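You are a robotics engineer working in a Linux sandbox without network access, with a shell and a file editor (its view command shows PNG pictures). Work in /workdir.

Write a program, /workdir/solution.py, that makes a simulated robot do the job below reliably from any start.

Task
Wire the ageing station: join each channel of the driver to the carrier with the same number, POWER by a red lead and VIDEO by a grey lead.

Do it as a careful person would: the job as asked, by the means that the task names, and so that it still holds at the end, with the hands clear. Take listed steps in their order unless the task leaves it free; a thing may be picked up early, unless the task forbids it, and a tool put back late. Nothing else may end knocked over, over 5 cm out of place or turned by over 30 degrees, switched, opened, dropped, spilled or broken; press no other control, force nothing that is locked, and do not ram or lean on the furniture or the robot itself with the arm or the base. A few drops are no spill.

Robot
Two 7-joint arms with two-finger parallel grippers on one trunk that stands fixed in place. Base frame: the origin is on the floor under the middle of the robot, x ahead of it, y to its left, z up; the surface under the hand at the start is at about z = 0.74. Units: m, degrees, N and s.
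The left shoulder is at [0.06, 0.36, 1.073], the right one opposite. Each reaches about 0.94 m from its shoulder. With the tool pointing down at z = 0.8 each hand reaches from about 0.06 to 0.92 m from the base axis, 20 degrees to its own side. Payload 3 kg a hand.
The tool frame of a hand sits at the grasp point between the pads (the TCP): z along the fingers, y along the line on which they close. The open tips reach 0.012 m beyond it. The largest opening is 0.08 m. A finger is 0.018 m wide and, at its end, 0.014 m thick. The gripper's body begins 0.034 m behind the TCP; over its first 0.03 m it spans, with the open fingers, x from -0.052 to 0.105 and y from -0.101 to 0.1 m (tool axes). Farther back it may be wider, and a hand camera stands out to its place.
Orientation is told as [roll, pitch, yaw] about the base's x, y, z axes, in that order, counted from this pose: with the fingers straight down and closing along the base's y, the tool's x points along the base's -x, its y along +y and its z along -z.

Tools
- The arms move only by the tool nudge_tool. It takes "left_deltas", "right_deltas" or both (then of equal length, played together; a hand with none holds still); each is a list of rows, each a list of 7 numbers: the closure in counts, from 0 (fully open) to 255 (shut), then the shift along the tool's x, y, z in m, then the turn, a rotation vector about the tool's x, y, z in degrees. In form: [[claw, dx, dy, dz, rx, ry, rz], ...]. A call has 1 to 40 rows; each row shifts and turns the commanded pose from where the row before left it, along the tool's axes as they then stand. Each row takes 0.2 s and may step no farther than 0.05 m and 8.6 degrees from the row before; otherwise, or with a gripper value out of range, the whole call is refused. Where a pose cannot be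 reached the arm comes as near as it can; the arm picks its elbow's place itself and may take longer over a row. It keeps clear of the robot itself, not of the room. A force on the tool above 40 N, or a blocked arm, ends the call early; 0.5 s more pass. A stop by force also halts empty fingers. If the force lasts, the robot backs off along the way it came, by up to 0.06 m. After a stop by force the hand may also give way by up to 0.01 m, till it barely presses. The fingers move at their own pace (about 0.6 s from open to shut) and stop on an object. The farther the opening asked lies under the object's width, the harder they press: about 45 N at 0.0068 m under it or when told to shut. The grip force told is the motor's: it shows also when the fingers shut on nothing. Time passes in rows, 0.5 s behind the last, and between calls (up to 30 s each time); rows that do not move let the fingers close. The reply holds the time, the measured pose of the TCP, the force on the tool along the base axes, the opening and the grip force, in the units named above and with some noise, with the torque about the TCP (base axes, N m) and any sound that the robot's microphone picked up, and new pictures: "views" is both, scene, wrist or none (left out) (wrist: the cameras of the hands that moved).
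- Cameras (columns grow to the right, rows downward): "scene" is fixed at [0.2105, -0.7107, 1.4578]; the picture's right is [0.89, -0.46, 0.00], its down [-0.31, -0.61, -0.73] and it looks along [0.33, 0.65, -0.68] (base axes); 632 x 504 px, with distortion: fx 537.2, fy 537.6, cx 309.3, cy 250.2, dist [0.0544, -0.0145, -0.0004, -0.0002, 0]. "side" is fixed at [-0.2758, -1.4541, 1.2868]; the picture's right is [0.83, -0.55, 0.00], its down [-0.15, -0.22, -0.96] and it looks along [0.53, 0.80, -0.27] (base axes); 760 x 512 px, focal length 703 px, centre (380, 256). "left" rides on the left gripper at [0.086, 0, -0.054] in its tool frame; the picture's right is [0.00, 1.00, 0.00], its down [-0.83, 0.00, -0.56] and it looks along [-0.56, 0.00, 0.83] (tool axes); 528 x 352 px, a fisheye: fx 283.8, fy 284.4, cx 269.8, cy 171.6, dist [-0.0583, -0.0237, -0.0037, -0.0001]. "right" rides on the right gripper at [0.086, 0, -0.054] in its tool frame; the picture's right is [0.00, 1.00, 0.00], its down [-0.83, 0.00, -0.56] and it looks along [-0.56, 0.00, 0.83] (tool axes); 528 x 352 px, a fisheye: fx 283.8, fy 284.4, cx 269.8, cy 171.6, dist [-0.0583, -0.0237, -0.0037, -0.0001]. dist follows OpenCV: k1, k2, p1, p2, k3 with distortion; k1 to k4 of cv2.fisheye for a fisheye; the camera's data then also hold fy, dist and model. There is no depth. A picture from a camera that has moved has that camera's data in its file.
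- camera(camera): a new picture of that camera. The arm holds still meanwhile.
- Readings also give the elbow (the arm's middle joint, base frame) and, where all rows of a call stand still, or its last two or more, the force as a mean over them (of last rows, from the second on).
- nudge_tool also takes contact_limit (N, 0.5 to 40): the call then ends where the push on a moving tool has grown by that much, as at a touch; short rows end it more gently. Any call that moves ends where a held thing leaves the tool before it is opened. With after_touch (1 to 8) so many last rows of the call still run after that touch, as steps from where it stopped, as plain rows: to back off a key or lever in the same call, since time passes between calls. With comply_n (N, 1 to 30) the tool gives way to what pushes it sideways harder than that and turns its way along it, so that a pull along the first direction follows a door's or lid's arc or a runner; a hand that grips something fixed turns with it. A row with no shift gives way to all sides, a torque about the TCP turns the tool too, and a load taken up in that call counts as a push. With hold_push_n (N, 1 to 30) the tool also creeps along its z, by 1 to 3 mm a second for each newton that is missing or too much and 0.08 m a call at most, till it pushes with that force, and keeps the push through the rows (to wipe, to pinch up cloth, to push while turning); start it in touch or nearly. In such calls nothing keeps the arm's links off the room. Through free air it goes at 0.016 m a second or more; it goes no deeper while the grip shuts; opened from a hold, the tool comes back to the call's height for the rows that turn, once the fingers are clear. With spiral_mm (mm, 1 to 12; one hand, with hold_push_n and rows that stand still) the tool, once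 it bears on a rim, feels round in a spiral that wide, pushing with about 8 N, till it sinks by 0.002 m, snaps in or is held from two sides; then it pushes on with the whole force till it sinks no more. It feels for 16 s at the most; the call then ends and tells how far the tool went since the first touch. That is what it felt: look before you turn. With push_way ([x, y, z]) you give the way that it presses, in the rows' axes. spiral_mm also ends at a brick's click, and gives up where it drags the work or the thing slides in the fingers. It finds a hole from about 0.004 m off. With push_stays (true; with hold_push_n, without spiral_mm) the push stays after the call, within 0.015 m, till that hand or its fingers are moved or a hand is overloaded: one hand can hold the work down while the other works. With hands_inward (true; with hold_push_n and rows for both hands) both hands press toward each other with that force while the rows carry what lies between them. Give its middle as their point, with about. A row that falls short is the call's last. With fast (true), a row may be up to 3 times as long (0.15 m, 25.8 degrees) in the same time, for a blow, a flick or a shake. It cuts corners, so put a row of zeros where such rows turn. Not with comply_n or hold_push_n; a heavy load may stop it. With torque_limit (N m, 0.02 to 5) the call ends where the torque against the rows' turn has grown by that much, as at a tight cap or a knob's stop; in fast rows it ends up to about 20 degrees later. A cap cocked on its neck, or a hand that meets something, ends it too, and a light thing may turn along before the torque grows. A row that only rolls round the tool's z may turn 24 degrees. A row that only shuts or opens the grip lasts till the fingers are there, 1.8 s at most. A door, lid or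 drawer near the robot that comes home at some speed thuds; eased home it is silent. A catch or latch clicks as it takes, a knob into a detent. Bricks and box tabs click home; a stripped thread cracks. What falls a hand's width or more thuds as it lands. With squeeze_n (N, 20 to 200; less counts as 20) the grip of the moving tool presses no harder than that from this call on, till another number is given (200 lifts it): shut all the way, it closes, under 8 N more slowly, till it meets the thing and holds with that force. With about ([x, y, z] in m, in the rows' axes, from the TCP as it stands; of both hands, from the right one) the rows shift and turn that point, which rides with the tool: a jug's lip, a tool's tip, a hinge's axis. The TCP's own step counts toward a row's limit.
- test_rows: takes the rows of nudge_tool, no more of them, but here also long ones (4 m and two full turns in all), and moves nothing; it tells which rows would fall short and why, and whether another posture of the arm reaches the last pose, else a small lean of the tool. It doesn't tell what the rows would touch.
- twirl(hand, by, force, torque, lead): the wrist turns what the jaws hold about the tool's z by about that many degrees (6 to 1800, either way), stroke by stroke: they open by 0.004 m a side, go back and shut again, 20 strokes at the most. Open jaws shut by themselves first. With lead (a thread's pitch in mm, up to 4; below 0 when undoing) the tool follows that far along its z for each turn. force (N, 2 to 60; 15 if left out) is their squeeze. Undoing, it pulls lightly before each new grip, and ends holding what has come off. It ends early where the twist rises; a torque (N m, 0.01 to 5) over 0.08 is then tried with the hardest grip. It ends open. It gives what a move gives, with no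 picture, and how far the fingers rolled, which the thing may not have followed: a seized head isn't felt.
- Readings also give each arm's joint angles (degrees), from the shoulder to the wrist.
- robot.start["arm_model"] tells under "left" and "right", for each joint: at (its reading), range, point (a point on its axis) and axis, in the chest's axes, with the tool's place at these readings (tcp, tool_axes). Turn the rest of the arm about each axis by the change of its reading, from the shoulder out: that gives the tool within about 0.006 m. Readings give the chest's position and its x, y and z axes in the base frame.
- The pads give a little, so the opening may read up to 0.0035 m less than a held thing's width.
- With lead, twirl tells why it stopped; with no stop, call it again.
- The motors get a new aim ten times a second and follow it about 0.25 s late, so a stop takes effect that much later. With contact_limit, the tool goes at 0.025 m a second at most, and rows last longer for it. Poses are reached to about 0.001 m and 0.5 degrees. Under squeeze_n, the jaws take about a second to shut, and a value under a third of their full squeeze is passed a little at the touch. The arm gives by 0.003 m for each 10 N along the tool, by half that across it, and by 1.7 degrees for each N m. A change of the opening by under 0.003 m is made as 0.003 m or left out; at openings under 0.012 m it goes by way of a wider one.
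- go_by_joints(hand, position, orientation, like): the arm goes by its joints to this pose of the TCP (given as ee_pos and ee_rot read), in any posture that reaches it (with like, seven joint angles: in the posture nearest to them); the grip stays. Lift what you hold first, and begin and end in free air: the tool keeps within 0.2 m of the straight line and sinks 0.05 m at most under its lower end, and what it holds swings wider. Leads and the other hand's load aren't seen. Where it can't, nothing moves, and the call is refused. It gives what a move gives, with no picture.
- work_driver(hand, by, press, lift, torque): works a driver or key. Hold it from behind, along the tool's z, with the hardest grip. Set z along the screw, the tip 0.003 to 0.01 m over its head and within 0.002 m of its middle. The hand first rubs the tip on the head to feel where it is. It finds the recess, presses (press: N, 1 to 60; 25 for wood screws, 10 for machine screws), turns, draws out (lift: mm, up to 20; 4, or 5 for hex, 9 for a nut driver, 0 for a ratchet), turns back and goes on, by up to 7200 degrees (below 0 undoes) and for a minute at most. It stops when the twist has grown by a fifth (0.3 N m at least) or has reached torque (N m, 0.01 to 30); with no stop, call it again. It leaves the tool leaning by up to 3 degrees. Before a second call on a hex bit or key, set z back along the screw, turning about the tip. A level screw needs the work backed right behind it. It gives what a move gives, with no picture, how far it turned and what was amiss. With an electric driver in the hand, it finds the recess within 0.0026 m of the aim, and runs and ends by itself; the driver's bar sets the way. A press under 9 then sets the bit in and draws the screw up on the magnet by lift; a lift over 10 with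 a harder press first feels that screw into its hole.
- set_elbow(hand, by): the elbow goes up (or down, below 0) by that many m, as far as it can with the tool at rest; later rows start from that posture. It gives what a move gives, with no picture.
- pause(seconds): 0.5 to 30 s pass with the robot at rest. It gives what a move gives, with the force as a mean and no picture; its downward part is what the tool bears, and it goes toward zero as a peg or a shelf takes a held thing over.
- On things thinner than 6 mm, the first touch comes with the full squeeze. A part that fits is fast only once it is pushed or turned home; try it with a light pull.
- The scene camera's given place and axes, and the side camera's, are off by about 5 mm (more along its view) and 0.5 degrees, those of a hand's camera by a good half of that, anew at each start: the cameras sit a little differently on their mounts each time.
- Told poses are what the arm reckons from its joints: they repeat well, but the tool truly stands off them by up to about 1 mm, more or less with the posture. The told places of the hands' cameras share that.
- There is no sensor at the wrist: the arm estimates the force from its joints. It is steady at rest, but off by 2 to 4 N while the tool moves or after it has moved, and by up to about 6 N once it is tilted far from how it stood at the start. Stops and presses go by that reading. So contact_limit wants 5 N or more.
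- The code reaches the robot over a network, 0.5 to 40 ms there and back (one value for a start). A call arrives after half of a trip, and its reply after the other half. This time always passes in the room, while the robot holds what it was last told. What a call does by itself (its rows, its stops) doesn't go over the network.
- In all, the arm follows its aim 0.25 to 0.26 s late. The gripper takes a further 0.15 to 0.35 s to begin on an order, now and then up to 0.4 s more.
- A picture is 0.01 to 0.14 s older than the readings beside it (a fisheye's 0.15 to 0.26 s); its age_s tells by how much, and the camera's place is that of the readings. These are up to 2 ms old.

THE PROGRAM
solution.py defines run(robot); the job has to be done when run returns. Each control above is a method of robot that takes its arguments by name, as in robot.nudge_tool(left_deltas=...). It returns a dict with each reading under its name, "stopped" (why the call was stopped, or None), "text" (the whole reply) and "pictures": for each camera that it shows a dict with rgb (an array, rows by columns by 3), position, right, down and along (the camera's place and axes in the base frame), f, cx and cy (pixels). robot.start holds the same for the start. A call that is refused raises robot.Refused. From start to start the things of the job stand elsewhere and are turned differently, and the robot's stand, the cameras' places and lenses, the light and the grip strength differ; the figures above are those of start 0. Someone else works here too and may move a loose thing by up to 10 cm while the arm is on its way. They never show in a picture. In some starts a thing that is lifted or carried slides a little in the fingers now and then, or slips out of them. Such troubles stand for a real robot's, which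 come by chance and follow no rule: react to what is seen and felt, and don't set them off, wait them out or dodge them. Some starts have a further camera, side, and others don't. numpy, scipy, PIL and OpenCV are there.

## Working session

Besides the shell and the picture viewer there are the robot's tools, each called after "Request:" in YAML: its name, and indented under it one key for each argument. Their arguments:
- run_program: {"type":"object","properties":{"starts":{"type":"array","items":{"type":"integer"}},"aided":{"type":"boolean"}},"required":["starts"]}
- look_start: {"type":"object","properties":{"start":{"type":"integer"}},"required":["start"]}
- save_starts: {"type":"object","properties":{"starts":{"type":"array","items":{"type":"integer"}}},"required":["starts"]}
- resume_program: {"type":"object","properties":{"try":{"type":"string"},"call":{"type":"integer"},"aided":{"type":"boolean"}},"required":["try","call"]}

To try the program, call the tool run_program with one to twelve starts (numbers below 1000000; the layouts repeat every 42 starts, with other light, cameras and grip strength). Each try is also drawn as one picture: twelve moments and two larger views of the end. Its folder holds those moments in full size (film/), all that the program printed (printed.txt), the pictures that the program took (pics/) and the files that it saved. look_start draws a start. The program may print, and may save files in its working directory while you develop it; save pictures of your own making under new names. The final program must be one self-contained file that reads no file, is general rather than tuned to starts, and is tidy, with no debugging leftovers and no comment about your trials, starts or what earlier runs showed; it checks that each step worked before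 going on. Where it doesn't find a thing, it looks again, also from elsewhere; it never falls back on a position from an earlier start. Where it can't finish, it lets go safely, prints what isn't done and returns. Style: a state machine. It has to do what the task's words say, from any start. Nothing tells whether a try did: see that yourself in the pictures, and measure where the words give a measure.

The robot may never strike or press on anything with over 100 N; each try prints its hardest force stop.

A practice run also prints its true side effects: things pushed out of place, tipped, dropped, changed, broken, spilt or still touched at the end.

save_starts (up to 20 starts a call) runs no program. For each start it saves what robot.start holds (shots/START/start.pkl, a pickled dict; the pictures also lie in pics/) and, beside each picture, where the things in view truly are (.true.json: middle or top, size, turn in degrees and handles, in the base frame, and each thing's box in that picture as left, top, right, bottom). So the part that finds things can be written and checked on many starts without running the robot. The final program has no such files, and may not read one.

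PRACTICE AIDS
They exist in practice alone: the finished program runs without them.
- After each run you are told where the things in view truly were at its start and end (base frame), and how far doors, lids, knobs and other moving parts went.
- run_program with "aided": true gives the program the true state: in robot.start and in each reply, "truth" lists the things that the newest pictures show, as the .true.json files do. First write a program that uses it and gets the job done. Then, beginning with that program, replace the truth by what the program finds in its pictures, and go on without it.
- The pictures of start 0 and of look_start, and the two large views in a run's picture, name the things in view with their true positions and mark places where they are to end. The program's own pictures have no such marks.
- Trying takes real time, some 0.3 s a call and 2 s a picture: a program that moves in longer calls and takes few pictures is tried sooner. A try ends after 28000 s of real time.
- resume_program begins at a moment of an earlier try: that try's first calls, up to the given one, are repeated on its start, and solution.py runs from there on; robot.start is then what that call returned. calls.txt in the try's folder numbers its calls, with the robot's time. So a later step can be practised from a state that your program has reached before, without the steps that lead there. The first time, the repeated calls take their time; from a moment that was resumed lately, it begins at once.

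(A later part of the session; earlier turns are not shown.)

```bash
cd /workdir; cat src/d_rig.py src/e_survey.py src/f_cord.py
```

```text
# ---------------------------------------------------------------- finding the boxes

def top_pattern(x, y):
    """Where the tops of the boxes are red (POWER labels) and where they are blue."""
    red, blue = np.zeros(x.shape, bool), np.zeros(x.shape, bool)
    for socket in SOCKETS:
        if socket.colour == RED:
            red |= (abs(x - 0.009) < 0.005) & (abs(y - socket.y) < 0.014)
    for centre in CHANNEL_Y:
        blue |= (abs(x - 0.032) < 0.014) & (abs(y - centre) < 0.027) & (abs(y - centre) > 0.006)
    for centre in CARRIER_Y:
        top = (abs(x - 0.026) < 0.026) & (abs(y - centre) < CARRIER_HALF_WIDTH)
        blue |= top & ~((abs(x - 0.032) < 0.014) & (abs(y - centre) < 0.02)) & ~red
    return np.dstack([red, 0.6 * blue]).astype(np.float32)


def locate_rig(views):
    """The rig's pose in the frame of these views, and how well its pattern fits (up to 1)."""
    cell = 0.002
    xs, ys = np.arange(0.4, 1.05, cell), np.arange(-0.75, 0.75, cell)
    points = grid(xs, ys, [BOX_HEIGHT])
    total, weight = 0, 1e-6
    for view in views:
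        smooth = cv2.GaussianBlur(view.rgb, (0, 0), 0.8)
        blueness = smooth[..., 2] / (smooth[..., 1] + 4)
        layers = np.dstack([ramp(view.warmth, 0.06, 0.25), 0.6 * ramp(blueness, 1.05, 1.2),
                            np.ones_like(blueness)])
        nearness = np.linalg.norm(points - view.position, axis=-1, keepdims=True) ** -4
        seen = view.sample(layers, points) * nearness
        total, weight = total + seen[..., :2], weight + seen[..., 2:]
    top = (total / weight).astype(np.float32)
    offsets = grid(np.arange(-45, 46) * cell, np.arange(-190, 191) * cell, [0])
    best = (0, None)
    for yaw in np.arange(-8, 8.1, 0.5):
        local = apply(pose(yaw=-yaw), offsets)
        pattern = cv2.GaussianBlur(top_pattern(local[..., 0], local[..., 1]), (0, 0), 1)
        fit = cv2.matchTemplate(top, pattern, cv2.TM_CCOEFF_NORMED)
        _, score, _, (column, row) = cv2.minMaxLoc(fit)
        if score > best[0]:
            best = (score, pose((xs[row + 45], ys[column + 190], 0), yaw))
    return best[1], best[0]


HOLE_CELL = 0.0002


@functools.lru_cache(maxsize=2)
def hole_pattern(colour):
    reach = 32 if colour == RED else 46
    z, y = np.mgrid[-34:35, -reach:reach + 1] * HOLE_CELL
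    hole = np.hypot(y, z) < 0.0035 if colour == RED else (abs(y) < 0.007) & (abs(z) < 0.0048)
    return cv2.GaussianBlur(1 - hole.astype(np.float32), (0, 0), 1.5)


def find_hole(view, colour, expected, search):
    """Where the socket's dark opening shows on the plane of the front, or None."""
    pattern = hole_pattern(colour)
    margin = round(search / HOLE_CELL)
    up, across = ((np.arange(n + 2 * margin) - n // 2 - margin) * HOLE_CELL for n in pattern.shape)
    points = expected + grid([0], across, up).swapaxes(0, 1)
    sight = expected - view.position
    if sight[0] < 0.55 * np.linalg.norm(sight) or not view.shows(points):
        return None
    fit = cv2.matchTemplate(view.sample(view.rgb, points).mean(-1), pattern, cv2.TM_CCOEFF_NORMED)
    row, column = np.unravel_index(fit.argmax(), fit.shape)
    if fit.max() < 0.72 or not (0 < row < 2 * margin and 0 < column < 2 * margin):
        return None
    peak = [index - margin + (a - c) / (2 * (a - 2 * b + c) - 1e-9) for index, (a, b, c) in
            ((column, fit[row, column - 1:column + 2]), (row, fit[row - 1:row + 2, column]))]
    return expected + np.array([0, *peak]) * HOLE_CELL


def calibrate(hand, views):
    """Fit the camera's mount, the rig frame and the carriers' places to the sockets in the views.
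    Tells how many sockets agree with the fit."""
    first_frame = hand.frame
    spread = np.array([0.003] * 3 + [0.3] * 3 + [0.01] * 3 + [2.0] + [0.0015] * 8)

    def adopt(values):
        values = values * spread
        hand.mount = pose(values[:3], *values[3:6])
        hand.frame = first_frame @ pose(values[6:9], values[9])
        hand.carrier_offsets[:, :2] = values[10:].reshape(4, 2)
        for view in views:
            view.place(hand.frame, hand.mount)

    def errors(values):
        adopt(values)
        misses = [view.project(hand.socket_position(socket)) - pixel for view, socket, pixel in seen]
        return np.concatenate([*misses, 0.4 * values])

    values = np.zeros(len(spread))
    for search in (0.014, 0.004):
        adopt(values)
        holes = [(view, socket, find_hole(view, socket.colour, hand.socket_position(socket), search))
                 for view in views for socket in SOCKETS]
        seen = [(view, socket, view.project(hole)) for view, socket, hole in holes if hole is not None]
        values = optimize.least_squares(errors, values, loss="soft_l1", f_scale=0.7).x
    misses = errors(values)[:2 * len(seen)].reshape(-1, 2)
    return int((np.linalg.norm(misses, axis=1) < 1.5).sum())



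# ---------------------------------------------------------------- finding plugs and cords

SEEMS_HIGHER = {RED: 0.0008, GREY: 0.0017}
GOOD_MATCH = 0.35


def miss_distance(origins, rays, centre, half):
    """How far each ray passes from a box; below 0 where it goes through. Coordinates come first."""
    one, two = [1, 2, 0], [2, 0, 1]
    offset = origins - np.reshape(centre, (3, 1))
    moment = offset[one] * rays[two] - offset[two] * rays[one]
    width = abs(rays[one]) * half[two, None] + abs(rays[two]) * half[one, None]
    return ((abs(moment) - width) / np.sqrt(1.0001 - rays ** 2)).max(0)


@dataclass(eq=False)
class Plug:
    colour: str
    pose: np.ndarray
    match: float = 0.0
    trust: float = 2.0
    socket: Socket = None
    cord: tuple = None

    @classmethod
    def seated_in(cls, socket):
        return cls(socket.colour, pose((SEATED_X, socket.y, SOCKET_HEIGHT)), socket=socket)

    def settled(self):
        """The same plug, flat on the bench if it is seen to be nearly so. The shade under a plug
        makes it seem a little higher than it is."""
        _, pitch, _ = angles(self.pose)
        height = BODY_HALF[self.colour][2]
        z = self.position[2] - SEEMS_HIGHER[self.colour]
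        flat = z < height + 0.002 and abs(pitch + 1.5) < 5
        place = (*self.position[:2], height if flat else z)
        return Plug(self.colour, pose(place, self.heading, 0 if flat else pitch + 1.5), self.match)

    @property
    def position(self):
        return self.pose[:3, 3]

    @property
    def heading(self):
        return np.degrees(np.arctan2(self.pose[1, 0], self.pose[0, 0]))

    @property
    def top(self):
        return apply(self.pose, corners(-BODY_HALF[self.colour], BODY_HALF[self.colour]))[:, 2].max()

    @property
    def parts(self):
        """Middle and half size of the body, the boot, the root of the cord and the tip."""
        body, tip = BODY_HALF[self.colour], TIP_HALF[self.colour]
        return [((0, 0, 0), body), ((-0.019, 0, 0), np.array([0.005, 0.003, 0.003])),
                ((-0.028, 0, 0), np.array([0.004, 0.0017, 0.0017])), ((body[0] + tip[0], 0, 0), tip)]

    def is_among(self, plugs, tolerance=0.007):
        return any(plug.colour == self.colour and np.linalg.norm(plug.position - self.position) < tolerance
                   for plug in plugs)

    def overlaps(self, other):
        along, across, _ = abs(apply(np.linalg.inv(self.pose), other.position))
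        return other.colour == self.colour and along < 0.022 and across < 0.009

    def misses(self, origins, rays):
        """For each part, how far each ray passes from it."""
        axes = self.pose[:3, :3].T
        local = axes @ np.atleast_2d(origins - self.position).T, axes @ rays.T
        return np.array([miss_distance(*local, *part) for part in self.parts])

    def pixels(self, view, margin):
        """The flat indices of the pixels that look at the plug or within a margin of it."""
        rays, sight = view.rays.reshape(-1, 3), self.position - view.position
        near = np.flatnonzero(rays @ np.float32(sight) > np.sqrt(max(sight @ sight - 0.038 ** 2, 0)))
        return near[self.misses(view.position, rays[near]).min(0) < margin]


@functools.lru_cache(maxsize=None)
def body_pattern(colour, heading):
    """Weights that sum to 1 over a plug's body and to -0.6 over a ring around it."""
    steps = np.arange(-22, 23) * CELL
    local = abs(apply(pose(yaw=-heading), grid(steps, steps, [0]))[..., :2])
    outside = (local - BODY_HALF[colour][:2]).max(-1)
    body, ring = ramp(outside, 0.0005, -0.0005), ramp(abs(outside - 0.003), 0.0025, 0.0015)
    return np.float32(body / body.sum() - 0.6 * ring / ring.sum())


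def occupancy(views, points, explained=()):
    """How surely each point lies in something red, and in something grey: two views must show that
    colour there and none the bench. What is explained by the given plugs counts only a little. High
    up, where little can hide a thing, the other colour counts against it."""
    pictures = [np.dstack([view.layers[..., :3], view.layers[..., 1::-1]]) for view in views]
    for (view, picture), plug in itertools.product(zip(views, pictures), explained):
        picture.reshape(-1, 5)[plug.pixels(view, 0.002), COLOURS.index(plug.colour)] *= 0.3

    def judge(batch):
        shown, room = np.zeros((len(batch), 2)), np.ones((len(batch), 1))
        height = ramp(batch[:, 2:], 0.012, 0.02)
        for view, picture in zip(views, pictures):
            left = np.flatnonzero(room > 0.01)
            if len(left):
                sample = view.sample(picture, batch[left])
                shown[left] += sample[:, :2] - 0.4 * sample[:, 3:] * height[left]
                room[left] = np.minimum(room[left], 1 - sample[:, 2:3])
        return np.float32(np.clip(np.minimum(shown - 1, room), 0, 1))

    batches = np.array_split(points.reshape(-1, 3), points.size // 100000 + 1)
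    return np.concatenate([judge(batch) for batch in batches]).reshape(*points.shape[:-1], 2)


def fit_plug(views, guess, others=()):
    """The plug whose outline best explains all the views, starting from a guess."""
    own = COLOURS.index(guess.colour)
    rows = []
    for view in views:
        near = guess.pixels(view, 0.006)
        layers, rays = view.layers.reshape(-1, 4)[near], view.rays.reshape(-1, 3)[near]
        other = cv2.dilate(view.layers[..., 1 - own], disc(2)).ravel()[near]
        pixel = np.linalg.norm(guess.position - view.position) / view.focal[0]
        table = np.column_stack([np.tile([*view.position, pixel], (len(near), 1)), rays, layers[:, own]])
        usable = (layers[:, 3] > 0) & (other < 0.4)
        for plug in others:
            usable &= (plug.misses(view.position, rays).min(0) > 0.001) | (layers[:, own] < 0.5)
        rows.append(table[usable])
    table = np.vstack(rows)
    origins, pixel, rays, seen = table[:, :3], table[:, 3], table[:, 4:7], table[:, 7]
    spread = np.array([0.004, 0.004, 0.003, 10, 6, 5, 0.3])

    def outline(values):
        *shift, yaw, pitch, roll, swell = values * spread
        plug = Plug(guess.colour, guess.pose @ pose(shift, yaw, pitch, roll))
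        cover = ramp(plug.misses(origins, rays) / pixel - swell, 1.2, -1.2)
        plastic, metal = cover[:3].max(0), cover[3] * (guess.colour == GREY)
        return plug, np.clip(seen, np.maximum(plastic, metal / 2), np.maximum(plastic, metal)), cover[0]

    def errors(values):
        return np.append(outline(values)[1] - seen, values)

    plug, model, body = outline(optimize.least_squares(errors, 0 * spread, max_nfev=12, ftol=1e-3).x)
    lacking, extra = np.maximum(model - seen, 0).sum(), np.maximum(seen - model, 0).sum()
    plug.match = (body.sum() - 2 * lacking - 0.3 * extra) / (body.sum() + 20)
    plug.match -= 0.06 * trace_cord(views, plug, 0.03, 30)[1][0]
    return plug


def fit_any_way(views, guess, others):
    """The best fit either way round. If none is good, the plug may hang on its cord or lean on one."""
    fits = []
    for pitch, rise in ((0, 0), (30, 0.004), (-30, 0.004)):
        starts = [shifted(guess.pose @ pose(yaw=flip, pitch=pitch), (0, 0, rise)) for flip in (0, 180)]
        fits += [fit_plug(views, Plug(guess.colour, start), others) for start in starts]
        if max(fit.match for fit in fits) > GOOD_MATCH:
            break
    return max(fits, key=lambda fit: fit.match)


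def shares(views, plug):
    """The shares of the plug's outline in which the views show its own colour and the bench."""
    *colours, bench, telling = sum(view.layers.reshape(-1, 4)[plug.pixels(view, 0)].sum(0) for view in views)
    return colours[COLOURS.index(plug.colour)] / (telling + 1), bench / (telling + 1)


def guess_plugs(colour, solid, points):
    """Rough poses of the plugs in a grid of occupancy. Each round erases what it has found, so that
    the next one sees the plugs that touch those."""
    columns = np.minimum(solid[..., :-2], solid[..., 2:])
    footprint = columns.max(-1)
    headings = np.arange(0, 180, 10)
    guesses = []
    for _ in range(3):
        fits = np.array([cv2.filter2D(footprint, -1, body_pattern(colour, heading))
                         for heading in headings])
        best = fits.max(0)
        for row, column in np.argwhere((best > 0.45) & (best == cv2.dilate(best, disc(20)))):
            if footprint[row, column] < 0.3:
                continue
            filled = columns[row, column]
            place = points[row, column, 1 + np.argmax(filled >= 0.8 * filled.max())]
            guesses.append(Plug(colour, pose(place, headings[fits[:, row, column].argmax()])))
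            local = apply(np.linalg.inv(guesses[-1].pose), points[:, :, 0])
            footprint[np.all(abs(local[..., :2]) < BODY_HALF[colour][:2] + (0.006, 0.001), -1)] = 0
    return guesses


def find_plugs(views, low, high, expected=()):
    """The loose plugs between two values of y. Those that are expected are also found half hidden."""
    axes = (-0.32, 0.14, CELL), (low - 0.03, high + 0.03, CELL), (0.003, 0.025, 0.003)
    points = grid(*(np.float32(np.arange(*axis)) for axis in axes))
    solid = occupancy(views, points)
    plugs = [plug for plug in expected if low < plug.position[1] < high and shares(views, plug)[1] < 0.28]
    plugs += [guess for index, colour in enumerate(COLOURS)
              for guess in guess_plugs(colour, solid[..., index], points)
              if not any(plug.overlaps(guess) for plug in plugs)]
    for index, guess in enumerate(plugs):
        plugs[index] = fit_any_way(views, guess, neighbours(guess, plugs))
    for _ in range(2):
        plugs = [plug for plug in plugs if plug.match > 0.25]
        for index, plug in enumerate(plugs):
            if neighbours(plug, plugs):
                plugs[index] = fit_plug(views, plug, neighbours(plug, plugs))
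    return [plug for plug in plugs if plug.match > GOOD_MATCH and low < plug.position[1] < high]


def track_plugs(views, low, high, known, seated):
    """The loose plugs after a new look at those between two values of y. If there seem to be more
    than the job has, the most doubtful ones are left out."""
    found = find_plugs(views, low, high, known)
    for plug in found:
        plug.cord = trace_cord(views, plug)
        plug.trust = plug.match + shares(views, plug)[0] + 0.4 * plug.is_among(known, 0.01)

    def is_unchecked(plug):
        outside = max(low - plug.position[1], plug.position[1] - high)
        return outside > 0.08 or outside > -0.03 and shares(views, plug)[1] < 0.5

    unseen = [plug for plug in known if is_unchecked(plug) and not plug.is_among(found, 0.02)]
    ranked = sorted(found + unseen, key=lambda plug: -plug.trust)
    vacant = collections.Counter(socket.colour for socket in SOCKETS if socket not in seated)
    return [plug for colour in COLOURS
            for plug in [plug for plug in ranked if plug.colour == colour][:vacant[colour]]]


def follow_plug(view, plug):
    """Where a plug that may have slid a little on the bench lies now, from one close view, or None."""
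    fits = [fit_plug([view], Plug(plug.colour, plug.pose @ pose((0, aside, 0))))
            for aside in span(-0.018, 0.018, 0.006)]
    best = max(fits, key=lambda fit: fit.match)
    sight = best.position - view.position
    place = best.position + sight * (plug.position[2] - best.position[2]) / sight[2]
    return Plug(plug.colour, pose(place, best.heading, *angles(plug.pose)[1:])) if best.match > 0.2 else None


def gap_at(views, socket):
    """How far the plug in this socket seems to stand out, or None if the socket is empty."""
    near = sorted(views, key=lambda view: abs(view.position[1] - socket.y))[:5]
    plug = fit_plug(near, Plug.seated_in(socket))
    off_axis = np.linalg.norm(plug.position[1:] - (socket.y, SOCKET_HEIGHT + SEEMS_HIGHER[GREY]))
    return SEATED_X - plug.position[0] if plug.match > -0.8 and off_axis < 0.006 else None


def neighbours(plug, plugs):
    return [other for other in plugs if other is not plug and other.colour == plug.colour
            and np.linalg.norm(other.position - plug.position) < 0.038]


CORD_STEP = 0.005


def cord_misfit(views, colour, points):
    """0 where all views put a cord of this colour, 1 where one of them denies it."""
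    red, grey, bench, telling = np.moveaxis([view.sample(view.soft_layers, points) for view in views], -1, 0)
    own = (red if colour == RED else grey).sum(0)
    doubt = 0.45 * ramp(own, 2, 0) + 0.55 * ramp(own - 0.4 * telling.sum(0), 0, -1)
    return np.maximum(bench.max(0), doubt)


def trace_cord(views, plug, length=CORD_LENGTH / 2, beam=400):
    """The likeliest courses of a plug's cord: their points and their costs, from the best on."""
    turns = np.radians(grid([-22, -13, -6, 0, 6, 13, 22], [-9, 0, 9]).reshape(-1, 2))
    paths = apply(plug.pose, [[(-BOOT_END, 0, 0)]])
    courses = np.array([[np.radians(plug.heading + 180), np.arcsin(-plug.pose[2, 0])]])
    costs = np.zeros(1)
    for _ in range(round(length / CORD_STEP)):
        parents = np.repeat(np.arange(len(costs)), len(turns))
        courses = (courses[:, None] + turns).reshape(-1, 2)
        costs = (costs[:, None] + (turns ** 2) @ (2.0, 4.0)).ravel()
        yaw, climb = courses.T
        way = np.column_stack([np.cos(yaw) * np.cos(climb), np.sin(yaw) * np.cos(climb), np.sin(climb)])
        ends = paths[parents, -1] + CORD_STEP * way
        landed = ends[:, 2] < CORD_RADIUS
        ends[landed, 2], courses[landed, 1] = CORD_RADIUS, 0
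        costs += cord_misfit(views, plug.colour, ends) + 3 * ends[:, 2]
        order = np.argsort(costs)
        cells = np.round(np.column_stack([ends / (0.003, 0.003, 0.004), courses / (0.17, 0.3)]))
        kept = order[np.sort(np.unique(cells[order] @ 300.0 ** np.arange(5), return_index=True)[1])[:beam]]
        paths = np.concatenate([paths[parents[kept]], ends[kept, None]], axis=1)
        courses, costs = courses[kept], costs[kept]
    return paths, costs


def join_cost(first, second):
    """How badly two traced halves make one cord; near 0 if they do."""
    (paths_a, costs_a), (paths_b, costs_b) = first, second
    ways_a, ways_b = ((paths[:, -1] - paths[:, -2]) / CORD_STEP for paths in (paths_a, paths_b))
    gap = paths_b[None, :, -1] - paths_a[:, None, -1]
    along = np.sum(gap * ways_a[:, None], -1)
    across = np.linalg.norm(gap - along[..., None] * ways_a[:, None], axis=-1)
    bend = np.linalg.norm(ways_a[:, None] + ways_b, axis=-1)
    detour = (costs_a - costs_a[0])[:, None] + costs_b - costs_b[0]
    return np.min(detour + across / 0.004 + abs(along) / 0.008 + 2 * bend)


def pair_up(ends, cost):
    """The cheapest way to join these ends two by two: its cost, and the pairs."""
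    if len(ends) < 2:
        return 15.0 * len(ends), []
    first, *rest = ends
    total, pairs = pair_up(rest, cost)
    best = total + 15.0, pairs
    for other in rest:
        if cost(first, other) < 30:
            total, pairs = pair_up([end for end in rest if end is not other], cost)
            if total + cost(first, other) < best[0]:
                best = total + cost(first, other), [(first, other), *pairs]
    return best
```

```bash
cd /workdir; cat src/g_grasp.py
```

```text
# ---------------------------------------------------------------- planning a grasp

class Relief:
    """What stands in the way around a plug, as three maps of heights: the rigid things, the leads
    when they are pressed down, and the cords that hang in the air."""

    CELL = 0.002

    def __init__(self, views, target, others, seated):
        self.corner = np.array([-0.34, target.position[1] - 0.17])
        self.sweep_height = target.settled().top + 0.0025
        xs, ys = (start + self.CELL * np.arange(n) for start, n in zip(self.corner, (260, 170)))
        self.ground = grid(xs, ys, [0])
        self.rigid, self.low, self.raised = np.zeros((3, len(xs), len(ys)))
        self.anchored = {socket: trace_cord(views, Plug.seated_in(socket), beam=100)[0][0]
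                         for socket in seated if abs(socket.y - target.position[1]) < 0.16}
        self.add_cords(views, target, others)
        self.add_cords_above(target)
        for low, high in BOXES:
            inside = np.all((self.ground > np.subtract(low, 0.003)) & (self.ground < np.add(high, 0.003)), -1)
            self.rigid[inside] = np.maximum(self.rigid[inside], high[2] + 0.001)
        for plug in [*map(Plug.settled, others), *map(Plug.seated_in, seated)]:
            heights = self.rigid if plug.socket else self.low
            for centre, half in plug.parts:
                inside = self.under(plug, centre, half)
                heights[inside] = np.maximum(heights[inside], apply(plug.pose, centre)[2] + half[2])

    def add_cords(self, views, target, others):
        """Enter what the views show, but for the plug's own cord. A cord shows as an upright run of
        voxels, and lies at the middle of it."""
        levels = np.arange(-0.012, 0.067, 0.003)
        solid = occupancy(views, self.ground[:, :, None] + np.outer(levels, (0, 0, 1)), [target, *others]) > 0.5
        upright = np.pad(np.ones((1, 1, 3, 1)), ((1, 1), (1, 1), (0, 0), (1, 1)))
        own = ndimage.zoom(target.cord[0][0], (4, 1), order=1)
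        for row, column, run, colour in ndimage.find_objects(ndimage.label(solid, upright)[0]):
            place = self.ground[row.start, column.start] + (0, 0, levels[run].mean())
            is_own = (COLOURS[colour.start] == target.colour
                      and np.linalg.norm((own - place) * (1, 1, 0.4), axis=1).min() < 0.004)
            if levels[run][-1] > 0.001 and not is_own:
                self.low[row, column] = 2 * CORD_RADIUS
                self.raised[row, column] = max(self.raised[row, column].item(), place[2] * (place[2] > 0.007))

    def add_cords_above(self, target):
        """A cord above the plug hardly stands out from it, so there it is followed from its socket."""
        traced = np.zeros_like(self.raised)
        for path in self.anchored.values():
            cells = self.cells(path)[:, ::-1].tolist()
            for start, end, height in zip(cells, cells[1:], path[1:, 2]):
                cv2.line(traced, start, end, height * (height > 0.007), 2)
        for part in target.parts:
            inside = self.under(target, *part)
            self.low[inside], self.raised[inside] = 0, traced[inside]

    def under(self, plug, centre, half):
        local = apply(np.linalg.inv(plug.pose), self.ground + (0, 0, plug.position[2]))
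        return np.all(abs(local - centre)[..., :2] < half[:2] + 0.001, -1)

    def cells(self, points):
        return np.rint((points[..., :2] - self.corner) / self.CELL).astype(int)

    def read(self, layer, points):
        rows, columns = np.moveaxis(np.clip(self.cells(points), 0, np.subtract(layer.shape, 1)), -1, 0)
        return layer[rows, columns]

    def blocked(self, points):
        """Whether any of the points lies in something rigid."""
        return np.any(self.read(self.rigid, points) > points[..., 2], -1)

    def clutter(self, points):
        """A cost of about 1 for each point that lies well inside a lead."""
        return ramp(self.read(self.low, points) - points[..., 2], -0.0005, 0.0035).sum(-1)

    def overhead(self, points):
        """How many of the points have a cord hanging above them."""
        return (self.read(self.raised, points) > 0).sum(-1)

    def crowding(self, spots, heading):
        """The cost of a plug lying at each of these spots, to be gripped there later."""
        def around(length, width, z):
            area = grid(span(-length, length, 0.003), span(-width, width, 0.003), [z])
            return spots[:, None] * (1, 1, 0) + apply(pose(yaw=heading), area.reshape(-1, 3))

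        near_edge = (spots[:, 0] < -0.24) | (abs(spots[:, 1]) > max(CARRIER_Y) + 0.09)
        return (0.3 * self.clutter(around(0.015, 0.027, 0.0045))
                + 0.25 * self.overhead(around(0.015, 0.015, 0)) + 0.05 * self.overhead(around(0.024, 0.027, 0))
                + 10 * self.blocked(around(0.027, 0.039, 0.03)) + 20 * near_edge)


@functools.lru_cache(maxsize=None)
def underside(opening, width):
    """Points under the gripper, and on the way of its fingertips as they close on this width."""
    tips = grid(span(-FINGER_HALF_WIDTH, FINGER_HALF_WIDTH, 0.003),
                span(width / 2 + 0.003, opening / 2 + FINGER_THICKNESS, 0.002), [FINGER_REACH])
    rest = [grid(span(low[0], high[0], 0.008), span(low[1], high[1], 0.006), [high[2]])
            for low, high in [*gripper_boxes(opening)[2:], CAMERA_BOX]]
    return np.vstack([points.reshape(-1, 3) for points in (tips, tips * (1, -1, 1), *rest)])


@dataclass
class Grasp:
    tool: np.ndarray
    entry: np.ndarray
    opening: float
    leeway: float
    brushes: bool
    cost: float

    @property
    def pinches(self):
        return self.opening > 0.005


def options(**choices):
    """All combinations of the choices, each a {value: cost}, from the cheapest on."""
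    combinations = itertools.product(*(choice.items() for choice in choices.values()))
    priced = [(sum(cost for _, cost in chosen), [value for value, _ in chosen]) for chosen in combinations]
    return sorted(priced, key=lambda option: option[0])


def both_ways(costs):
    return {sign * value: cost for value, cost in costs.items() for sign in (1, -1)}


PLUG_GRASPS = options(lift={0.002: 0, 0.0035: 0.3, 0.005: 0.8, 0.0065: 2},
                      along={-0.002: 0, -0.006: 0.6, 0.0: 0.4, -0.009: 2},
                      aside=both_ways({0: 0, 0.0025: 0.6}), gap={0.005: 0, 0.0025: 0.5},
                      yaw=both_ways({0: 0, 8: 0.8, 16: 2.2}),
                      pitch={0: 0, -7: 0.5, -14: 1.1, -21: 2, 8: 1},
                      roll=both_ways({0: 0, 3: 0.8, 6: 2}))
CORD_GRASPS = options(lift={0.0005: 0, 0.002: 1.2}, along={0: 0},
                      aside=both_ways({0: 0, 0.002: 0.5}), gap={0.006: 0, 0.004: 0.7},
                      yaw=both_ways({0: 0, 20: 0.8, 40: 2}), pitch={0: 0, -8: 0.8, -15: 1.5}, roll={0: 0})
PRESSES = options(lift={0: 0}, along={0: 0}, aside={0: 0}, gap={0.002: 0},
                  yaw={0: 0}, pitch={0: 0, -8: 1, -15: 2}, roll={0: 0})
TOP_PLACES = options(along=both_ways({0: 5, 0.009: 6.5}), aside=both_ways({0: 0, 0.008: 1.5}),
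                     yaw=both_ways({0: 0, 25: 0.3, 50: 0.6, 75: 1}))
SWEEPS = np.arange(-0.045, 0.046, 0.003)
STRIP = grid(span(-0.012, 0.012, 0.002), span(-0.08, 0.08, 0.002), [FINGER_REACH]).reshape(-1, 3)
STRIP_POINTS_PER_CORD = 30


def plan_entry(relief, tool, opening, side):
    """Where to come down so that no hanging cord gets between the fingers, where it would catch on
    the pads, and the cost of that. From there the hand goes sideways, pushing such cords away."""
    inner, outer = opening / 2, opening / 2 + FINGER_THICKNESS + 0.002

    def meeting(offsets):
        return np.interp(offsets, [inner + 0.002, inner + 0.009, outer - 0.003, outer], [18, 2.5, 2, 0])

    heights = relief.read(relief.raised, apply(tool, STRIP))
    offsets, high = STRIP[heights > 0, 1], heights[heights > 0] > relief.sweep_height + 0.002
    at_entry = offsets - SWEEPS[:, None]
    pushed = np.maximum(outer - np.sign(at_entry) * offsets, 0)
    cords = np.where(high, meeting(abs(at_entry)) + 2.5 * (pushed / 0.026) ** 2, meeting(abs(offsets) + 0.005))
    points = apply(tool, underside(opening, opening))
    rise = max(relief.sweep_height - points[:, 2].min(), 0.004)
    shifts = SWEEPS[:, None] * tool[:3, 1] * (1, 1, 0) + (0, 0, rise)
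    costs = cords.sum(1) / STRIP_POINTS_PER_CORD + 20 * abs(SWEEPS) + 0.7 * (shifts[:, 1] * side < -0.001)
    blocked = relief.blocked(points + shifts[:, None]) | (relief.clutter(points + shifts[:, None]) > 1)
    middle = len(SWEEPS) // 2
    for outward in (np.s_[middle:], np.s_[middle::-1]):
        costs[outward][np.logical_or.accumulate(blocked[outward])] = np.inf
    return shifted(tool, shifts[costs.argmin()]), costs.min()


def plan_grasp(relief, place, half, grasps, reachable, limit, side=0):
    """The cheapest of these grasps of a thing with this pose and these half sizes, or None. It
    prefers to come in from the given side."""
    bottom = pose(place[:3, 3] - (0, 0, half[2]), angles(place)[0])
    best = None
    for cost, (lift, along, aside, gap, yaw, pitch, roll) in grasps:
        if cost >= limit:
            break
        if abs(aside) > gap - 0.002:
            continue
        slant = np.radians(abs(yaw))
        opening = round(2 * (half[1] / np.cos(slant) + FINGER_HALF_WIDTH * np.tan(slant) + gap), 3)
        tool = bottom @ tool_pose((along, aside, lift), yaw, pitch, roll) @ pose((0, 0, -FINGER_REACH))
        points = apply(tool, underside(opening, 2 * half[1]))
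        cost += relief.clutter(points)
        if cost >= limit or relief.blocked(points + (0, 0, 0.0005)):
            continue
        entry, entry_cost = plan_entry(relief, tool, opening, side)
        if cost + entry_cost < limit and reachable(tool):
            limit = cost + entry_cost
            best = Grasp(tool, entry, opening, max(half[2] + 0.001 - lift, 0.0015), entry_cost > 0.5, limit)
    return best


def as_held(tool, plug):
    """The plug's pose in the tool frame, once the pads have centred and squared it."""
    local = np.linalg.inv(tool @ FINGERS_DOWN) @ plug.pose
    pitch = -np.degrees(np.arctan2(local[2, 0], local[0, 0]))
    return FINGERS_DOWN @ pose(local[:3, 3] * (1, 0, 1), pitch=pitch)


def plan_plug_grasp(relief, hand, plug, socket, limit):
    """A grasp with which the hand can also bring the plug home."""
    def reachable(tool):
        home = Plug.seated_in(socket).pose @ np.linalg.inv(as_held(tool, plug))
        tips = apply(home, grid([-FINGER_HALF_WIDTH, FINGER_HALF_WIDTH], [0], [0, FINGER_REACH]))
        return (min(hand.spare_reach(tool), hand.spare_reach(home)) > 0 and tips[..., 0].max() < -0.003
                and -30 < angles(home @ FINGERS_DOWN)[1] < 15)

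    side = np.sign(socket.y - plug.position[1])
    return plan_grasp(relief, plug.pose, BODY_HALF[plug.colour], PLUG_GRASPS, reachable, limit, side)


def is_covered(relief, plug):
    """Whether a cord crosses the front of the plug."""
    front = grid(span(0, 0.026, 0.002), span(-0.012, 0.012, 0.002), [0])
    return relief.overhead(apply(plug.pose, front.reshape(-1, 3))) > 4


# ---------------------------------------------------------------- planning to move a plug

def nearness(place, points, far, near):
    return ramp(np.linalg.norm(np.reshape(points, (-1, 3))[:, :2] - place[:2], axis=1), far, near)


def cord_places(relief, plug, anchor):
    """Where to pinch the plug's own cord: low, apart from the wired cords and not far from the plug."""
    wired = [cord for socket, cord in relief.anchored.items() if socket != anchor]
    path = plug.cord[0][0]
    for index in range(1, len(path) - 1, 2):
        way, (x, y, z) = path[index - 1] - path[index + 1], path[index]
        cost = 0.2 * index + 500 * max(z - 0.01, 0) + 18 * nearness(path[index], wired, 0.013, 0.006).max(initial=0)
        if z < 0.016:
            yield (cost, pose((x, y, CORD_RADIUS), np.degrees(np.arctan2(way[1], way[0]))),
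                   np.full(3, CORD_RADIUS), CORD_GRASPS)


def top_places(plug):
    """Where to set the closed fingers on top of the plug."""
    for cost, (along, aside, yaw) in TOP_PLACES:
        top = apply(plug.settled().pose, (along, aside, BODY_HALF[plug.colour][2]))
        yield cost, pose(top, yaw), np.zeros(3), PRESSES


def plan_hold(relief, hand, places, tried):
    """The cheapest grasp at any of these places, or None. Places that were tried cost more."""
    best = None
    for extra, place, half, grasps in places:
        extra += 6 * nearness(place[:3, 3], tried, 0.025, 0.01).sum()
        grasp = plan_grasp(relief, place, half, grasps, lambda tool: hand.spare_reach(tool) > 0,
                           (best.cost if best else 35) - extra)
        if grasp:
            best = replace(grasp, cost=grasp.cost + extra)
    return best


def plan_shift(relief, plug, grasp, socket, anchor):
    """The cheapest shift of the hand that brings the plug to a freer place, and if it is far from
    its socket, nearer to that; and its cost. The cord's other end may be anchored in a socket."""
    grip = grasp.tool[:3, 3]
    if grasp.pinches:
        tether = (grip - plug.position) * (1, 1, 0)
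        back, widest = np.degrees(np.arctan2(tether[1], tether[0])), 75
    else:
        tether, back, widest = np.zeros(3), plug.heading + 180, 135
    lengths, turns = grid([0.03, 0.045, 0.06, 0.08], span(-widest, widest, 15)).reshape(-1, 2).T
    shifts = np.array([apply(pose(yaw=back + turn), (length, 0, 0)) for length, turn in zip(lengths, turns)])
    towed = tether + shifts
    spots = plug.position + towed * (1 - np.linalg.norm(tether) / np.linalg.norm(towed, axis=1, keepdims=True))
    tracks = (apply(shifted(grasp.tool, (0, 0, 0.004)), underside(0.004, 0.004))
              + shifts[:, None, None] * span(0.2, 1, 0.2)[:, None, None])
    costs = (relief.crowding(spots, plug.heading) + 0.02 * relief.overhead(tracks).sum(1)
             + 20 * relief.blocked(tracks).any(1) + 50 * lengths + 0.02 * abs(turns)
             + 100 * np.maximum(abs(spots[:, 1] - socket.y) - 0.15, 0))
    if anchor:
        used = CORD_STEP * np.linalg.norm(plug.cord[0][0] - grip, axis=1).argmin()
        needed = np.linalg.norm(grip + shifts - (SEATED_X - BOOT_END, anchor.y, SOCKET_HEIGHT), axis=1)
        costs += 2000 * np.maximum(used + needed + 0.015 - CORD_LENGTH, 0)
    return shifts[costs.argmin()], costs.min()


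def plan_pull(relief, hand, plug, socket, anchor, tried):
    """A grasp of the cord or a press on the plug, whichever frees it better, and the shift after it."""
    grasps = [plan_hold(relief, hand, places, tried) for places in (cord_places(relief, plug, anchor), top_places(plug))]
    plans = [(grasp, *plan_shift(relief, plug, grasp, socket, anchor)) for grasp in grasps if grasp]
    return min(plans, key=lambda plan: plan[0].cost + plan[2], default=(None, None))[:2]


# ---------------------------------------------------------------- planning the order

def loop_of(link):
    """Where the cord will hang, about, once this link is wired."""
    half_span = abs(link.y - link.mate.y) / 2
    depth = np.sqrt((CORD_LENGTH / 2.15) ** 2 - half_span ** 2)
    across = np.linspace(-1, 1, 61)
    return np.column_stack([SEATED_X - BOOT_END - depth * (1 - across ** 2),
                            (link.y + link.mate.y) / 2 + half_span * across])


def burial(x, y, link):
    """The cost of this link's cord and plugs being in the way of a loose plug at this place."""
    distance = np.linalg.norm(loop_of(link) - (x, y), axis=1).min()
    beside = min(abs(y - socket.y) for socket in (link, link.mate))
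    return 10 * ramp(distance, 0.04, 0.008) ** 2 + 3 * ramp(x, -0.07, -0.05) * ramp(beside, 0.055, 0.04)


def pick_places(lead, plug, socket):
    """Where the lead's plugs will be picked up if this one goes first: it drags the other along."""
    x, y, _ = lead[lead[0] is plug].position
    return plug.position[:2], (min(x, -0.02), np.clip(y, socket.y - 0.26, socket.y + 0.26))


def resting(plug, lead):
    """The cost of moving this lead while the plug's cord lies on top of it, close to the plug."""
    gaps = plug.cord[0][0][:, None] - np.vstack([end.cord[0][0] for end in lead])
    on_top = np.any((np.linalg.norm(gaps[..., :2], axis=-1) < 0.004) & (gaps[..., 2] > 0.002), axis=1)
    return 6 * np.max(on_top * ramp(np.arange(len(on_top)) * CORD_STEP, 0.1, 0.04))


def handiness(hand, plug, socket):
    """The hand's spare reach for this move. A plug that it can't bring home it can still draw nearer."""
    at_plug, at_socket = (hand.spare_reach(tool_pose(place))
                          for place in (plug.position, (0, socket.y, SOCKET_HEIGHT)))
    return min(at_plug, max(at_socket, -0.08))


def first_move(lead, link, hands):
    """The cost of wiring the link with this lead, the plug to begin with and its socket. The left
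    plug goes to the left socket, so that the cord isn't twisted. The first move must not drag the
    other plug far, nor hang the cord above it."""
    leftward = sum(plug.pose[:3, 1] for plug in lead) + (0, 0.5, 0)
    plugs = sorted(lead, key=lambda plug: plug.position @ leftward)
    moves = list(zip(plugs, sorted((link, link.mate), key=lambda socket: socket.y)))
    stretch = sum(np.interp(max(handiness(hand, *move) for hand in hands), [-0.08, -0.06, -0.015], [50, 5, 0])
                  for move in moves)
    ways = []
    for side, (plug, socket), (partner, mate) in ((1, *moves), (-1, *moves[::-1])):
        first = np.linalg.norm(plug.position[:2] - (-0.04, socket.y))
        second = np.linalg.norm(partner.position[:2] - (-0.04, mate.y))
        crossing = ramp(side * (socket.y - partner.position[1]), -0.07, -0.01) ** 2
        swinging = ramp(first, 0.12, 0.25) * ramp(partner.position[0], -0.12, -0.07)
        cost = (first / 0.25) ** 5 + 5 * (first ** 2 + second ** 2) + 10 * crossing + 2 * swinging
        ways.append((cost + stretch, plug, socket))
    return min(ways, key=lambda way: way[0])


def squeeze(link, wired):
    """The cost of working next to seated plugs, mostly of working between two."""
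    return (0, 0.2, 3)[sum(abs(other.y - link.y) < 0.035 for other in wired)]


def plan_order(leads, wired, hands):
    """For each lead and link that could come next, the cost of finishing the job that way."""
    move = {(lead, link): first_move(lead, link, hands)
            for lead in leads for link in LINKS if link.colour == lead[0].colour}
    buried = {(lead, link, other): sum(burial(*place, other) for place in pick_places(lead, *move[lead, link][1:]))
              for lead, link in move for other in LINKS}
    dragged = {(upper, lower): sum(resting(plug, lower) for plug in upper)
               for upper, lower in itertools.permutations(leads, 2)}

    def outlook(leads, wired):
        return {(lead, link): move[lead, link][0] + squeeze(link, wired)
                + sum(dragged[other, lead] for other in leads - {lead})
                + sum(buried[lead, link, other] for other in wired) + rest(leads - {lead}, wired | {link})
                for lead, link in move if lead in leads and link not in wired}

    @functools.lru_cache(maxsize=None)
    def rest(leads, wired):
        return min(outlook(leads, wired).values(), default=0)

    return outlook(frozenset(leads), frozenset(wired))
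```

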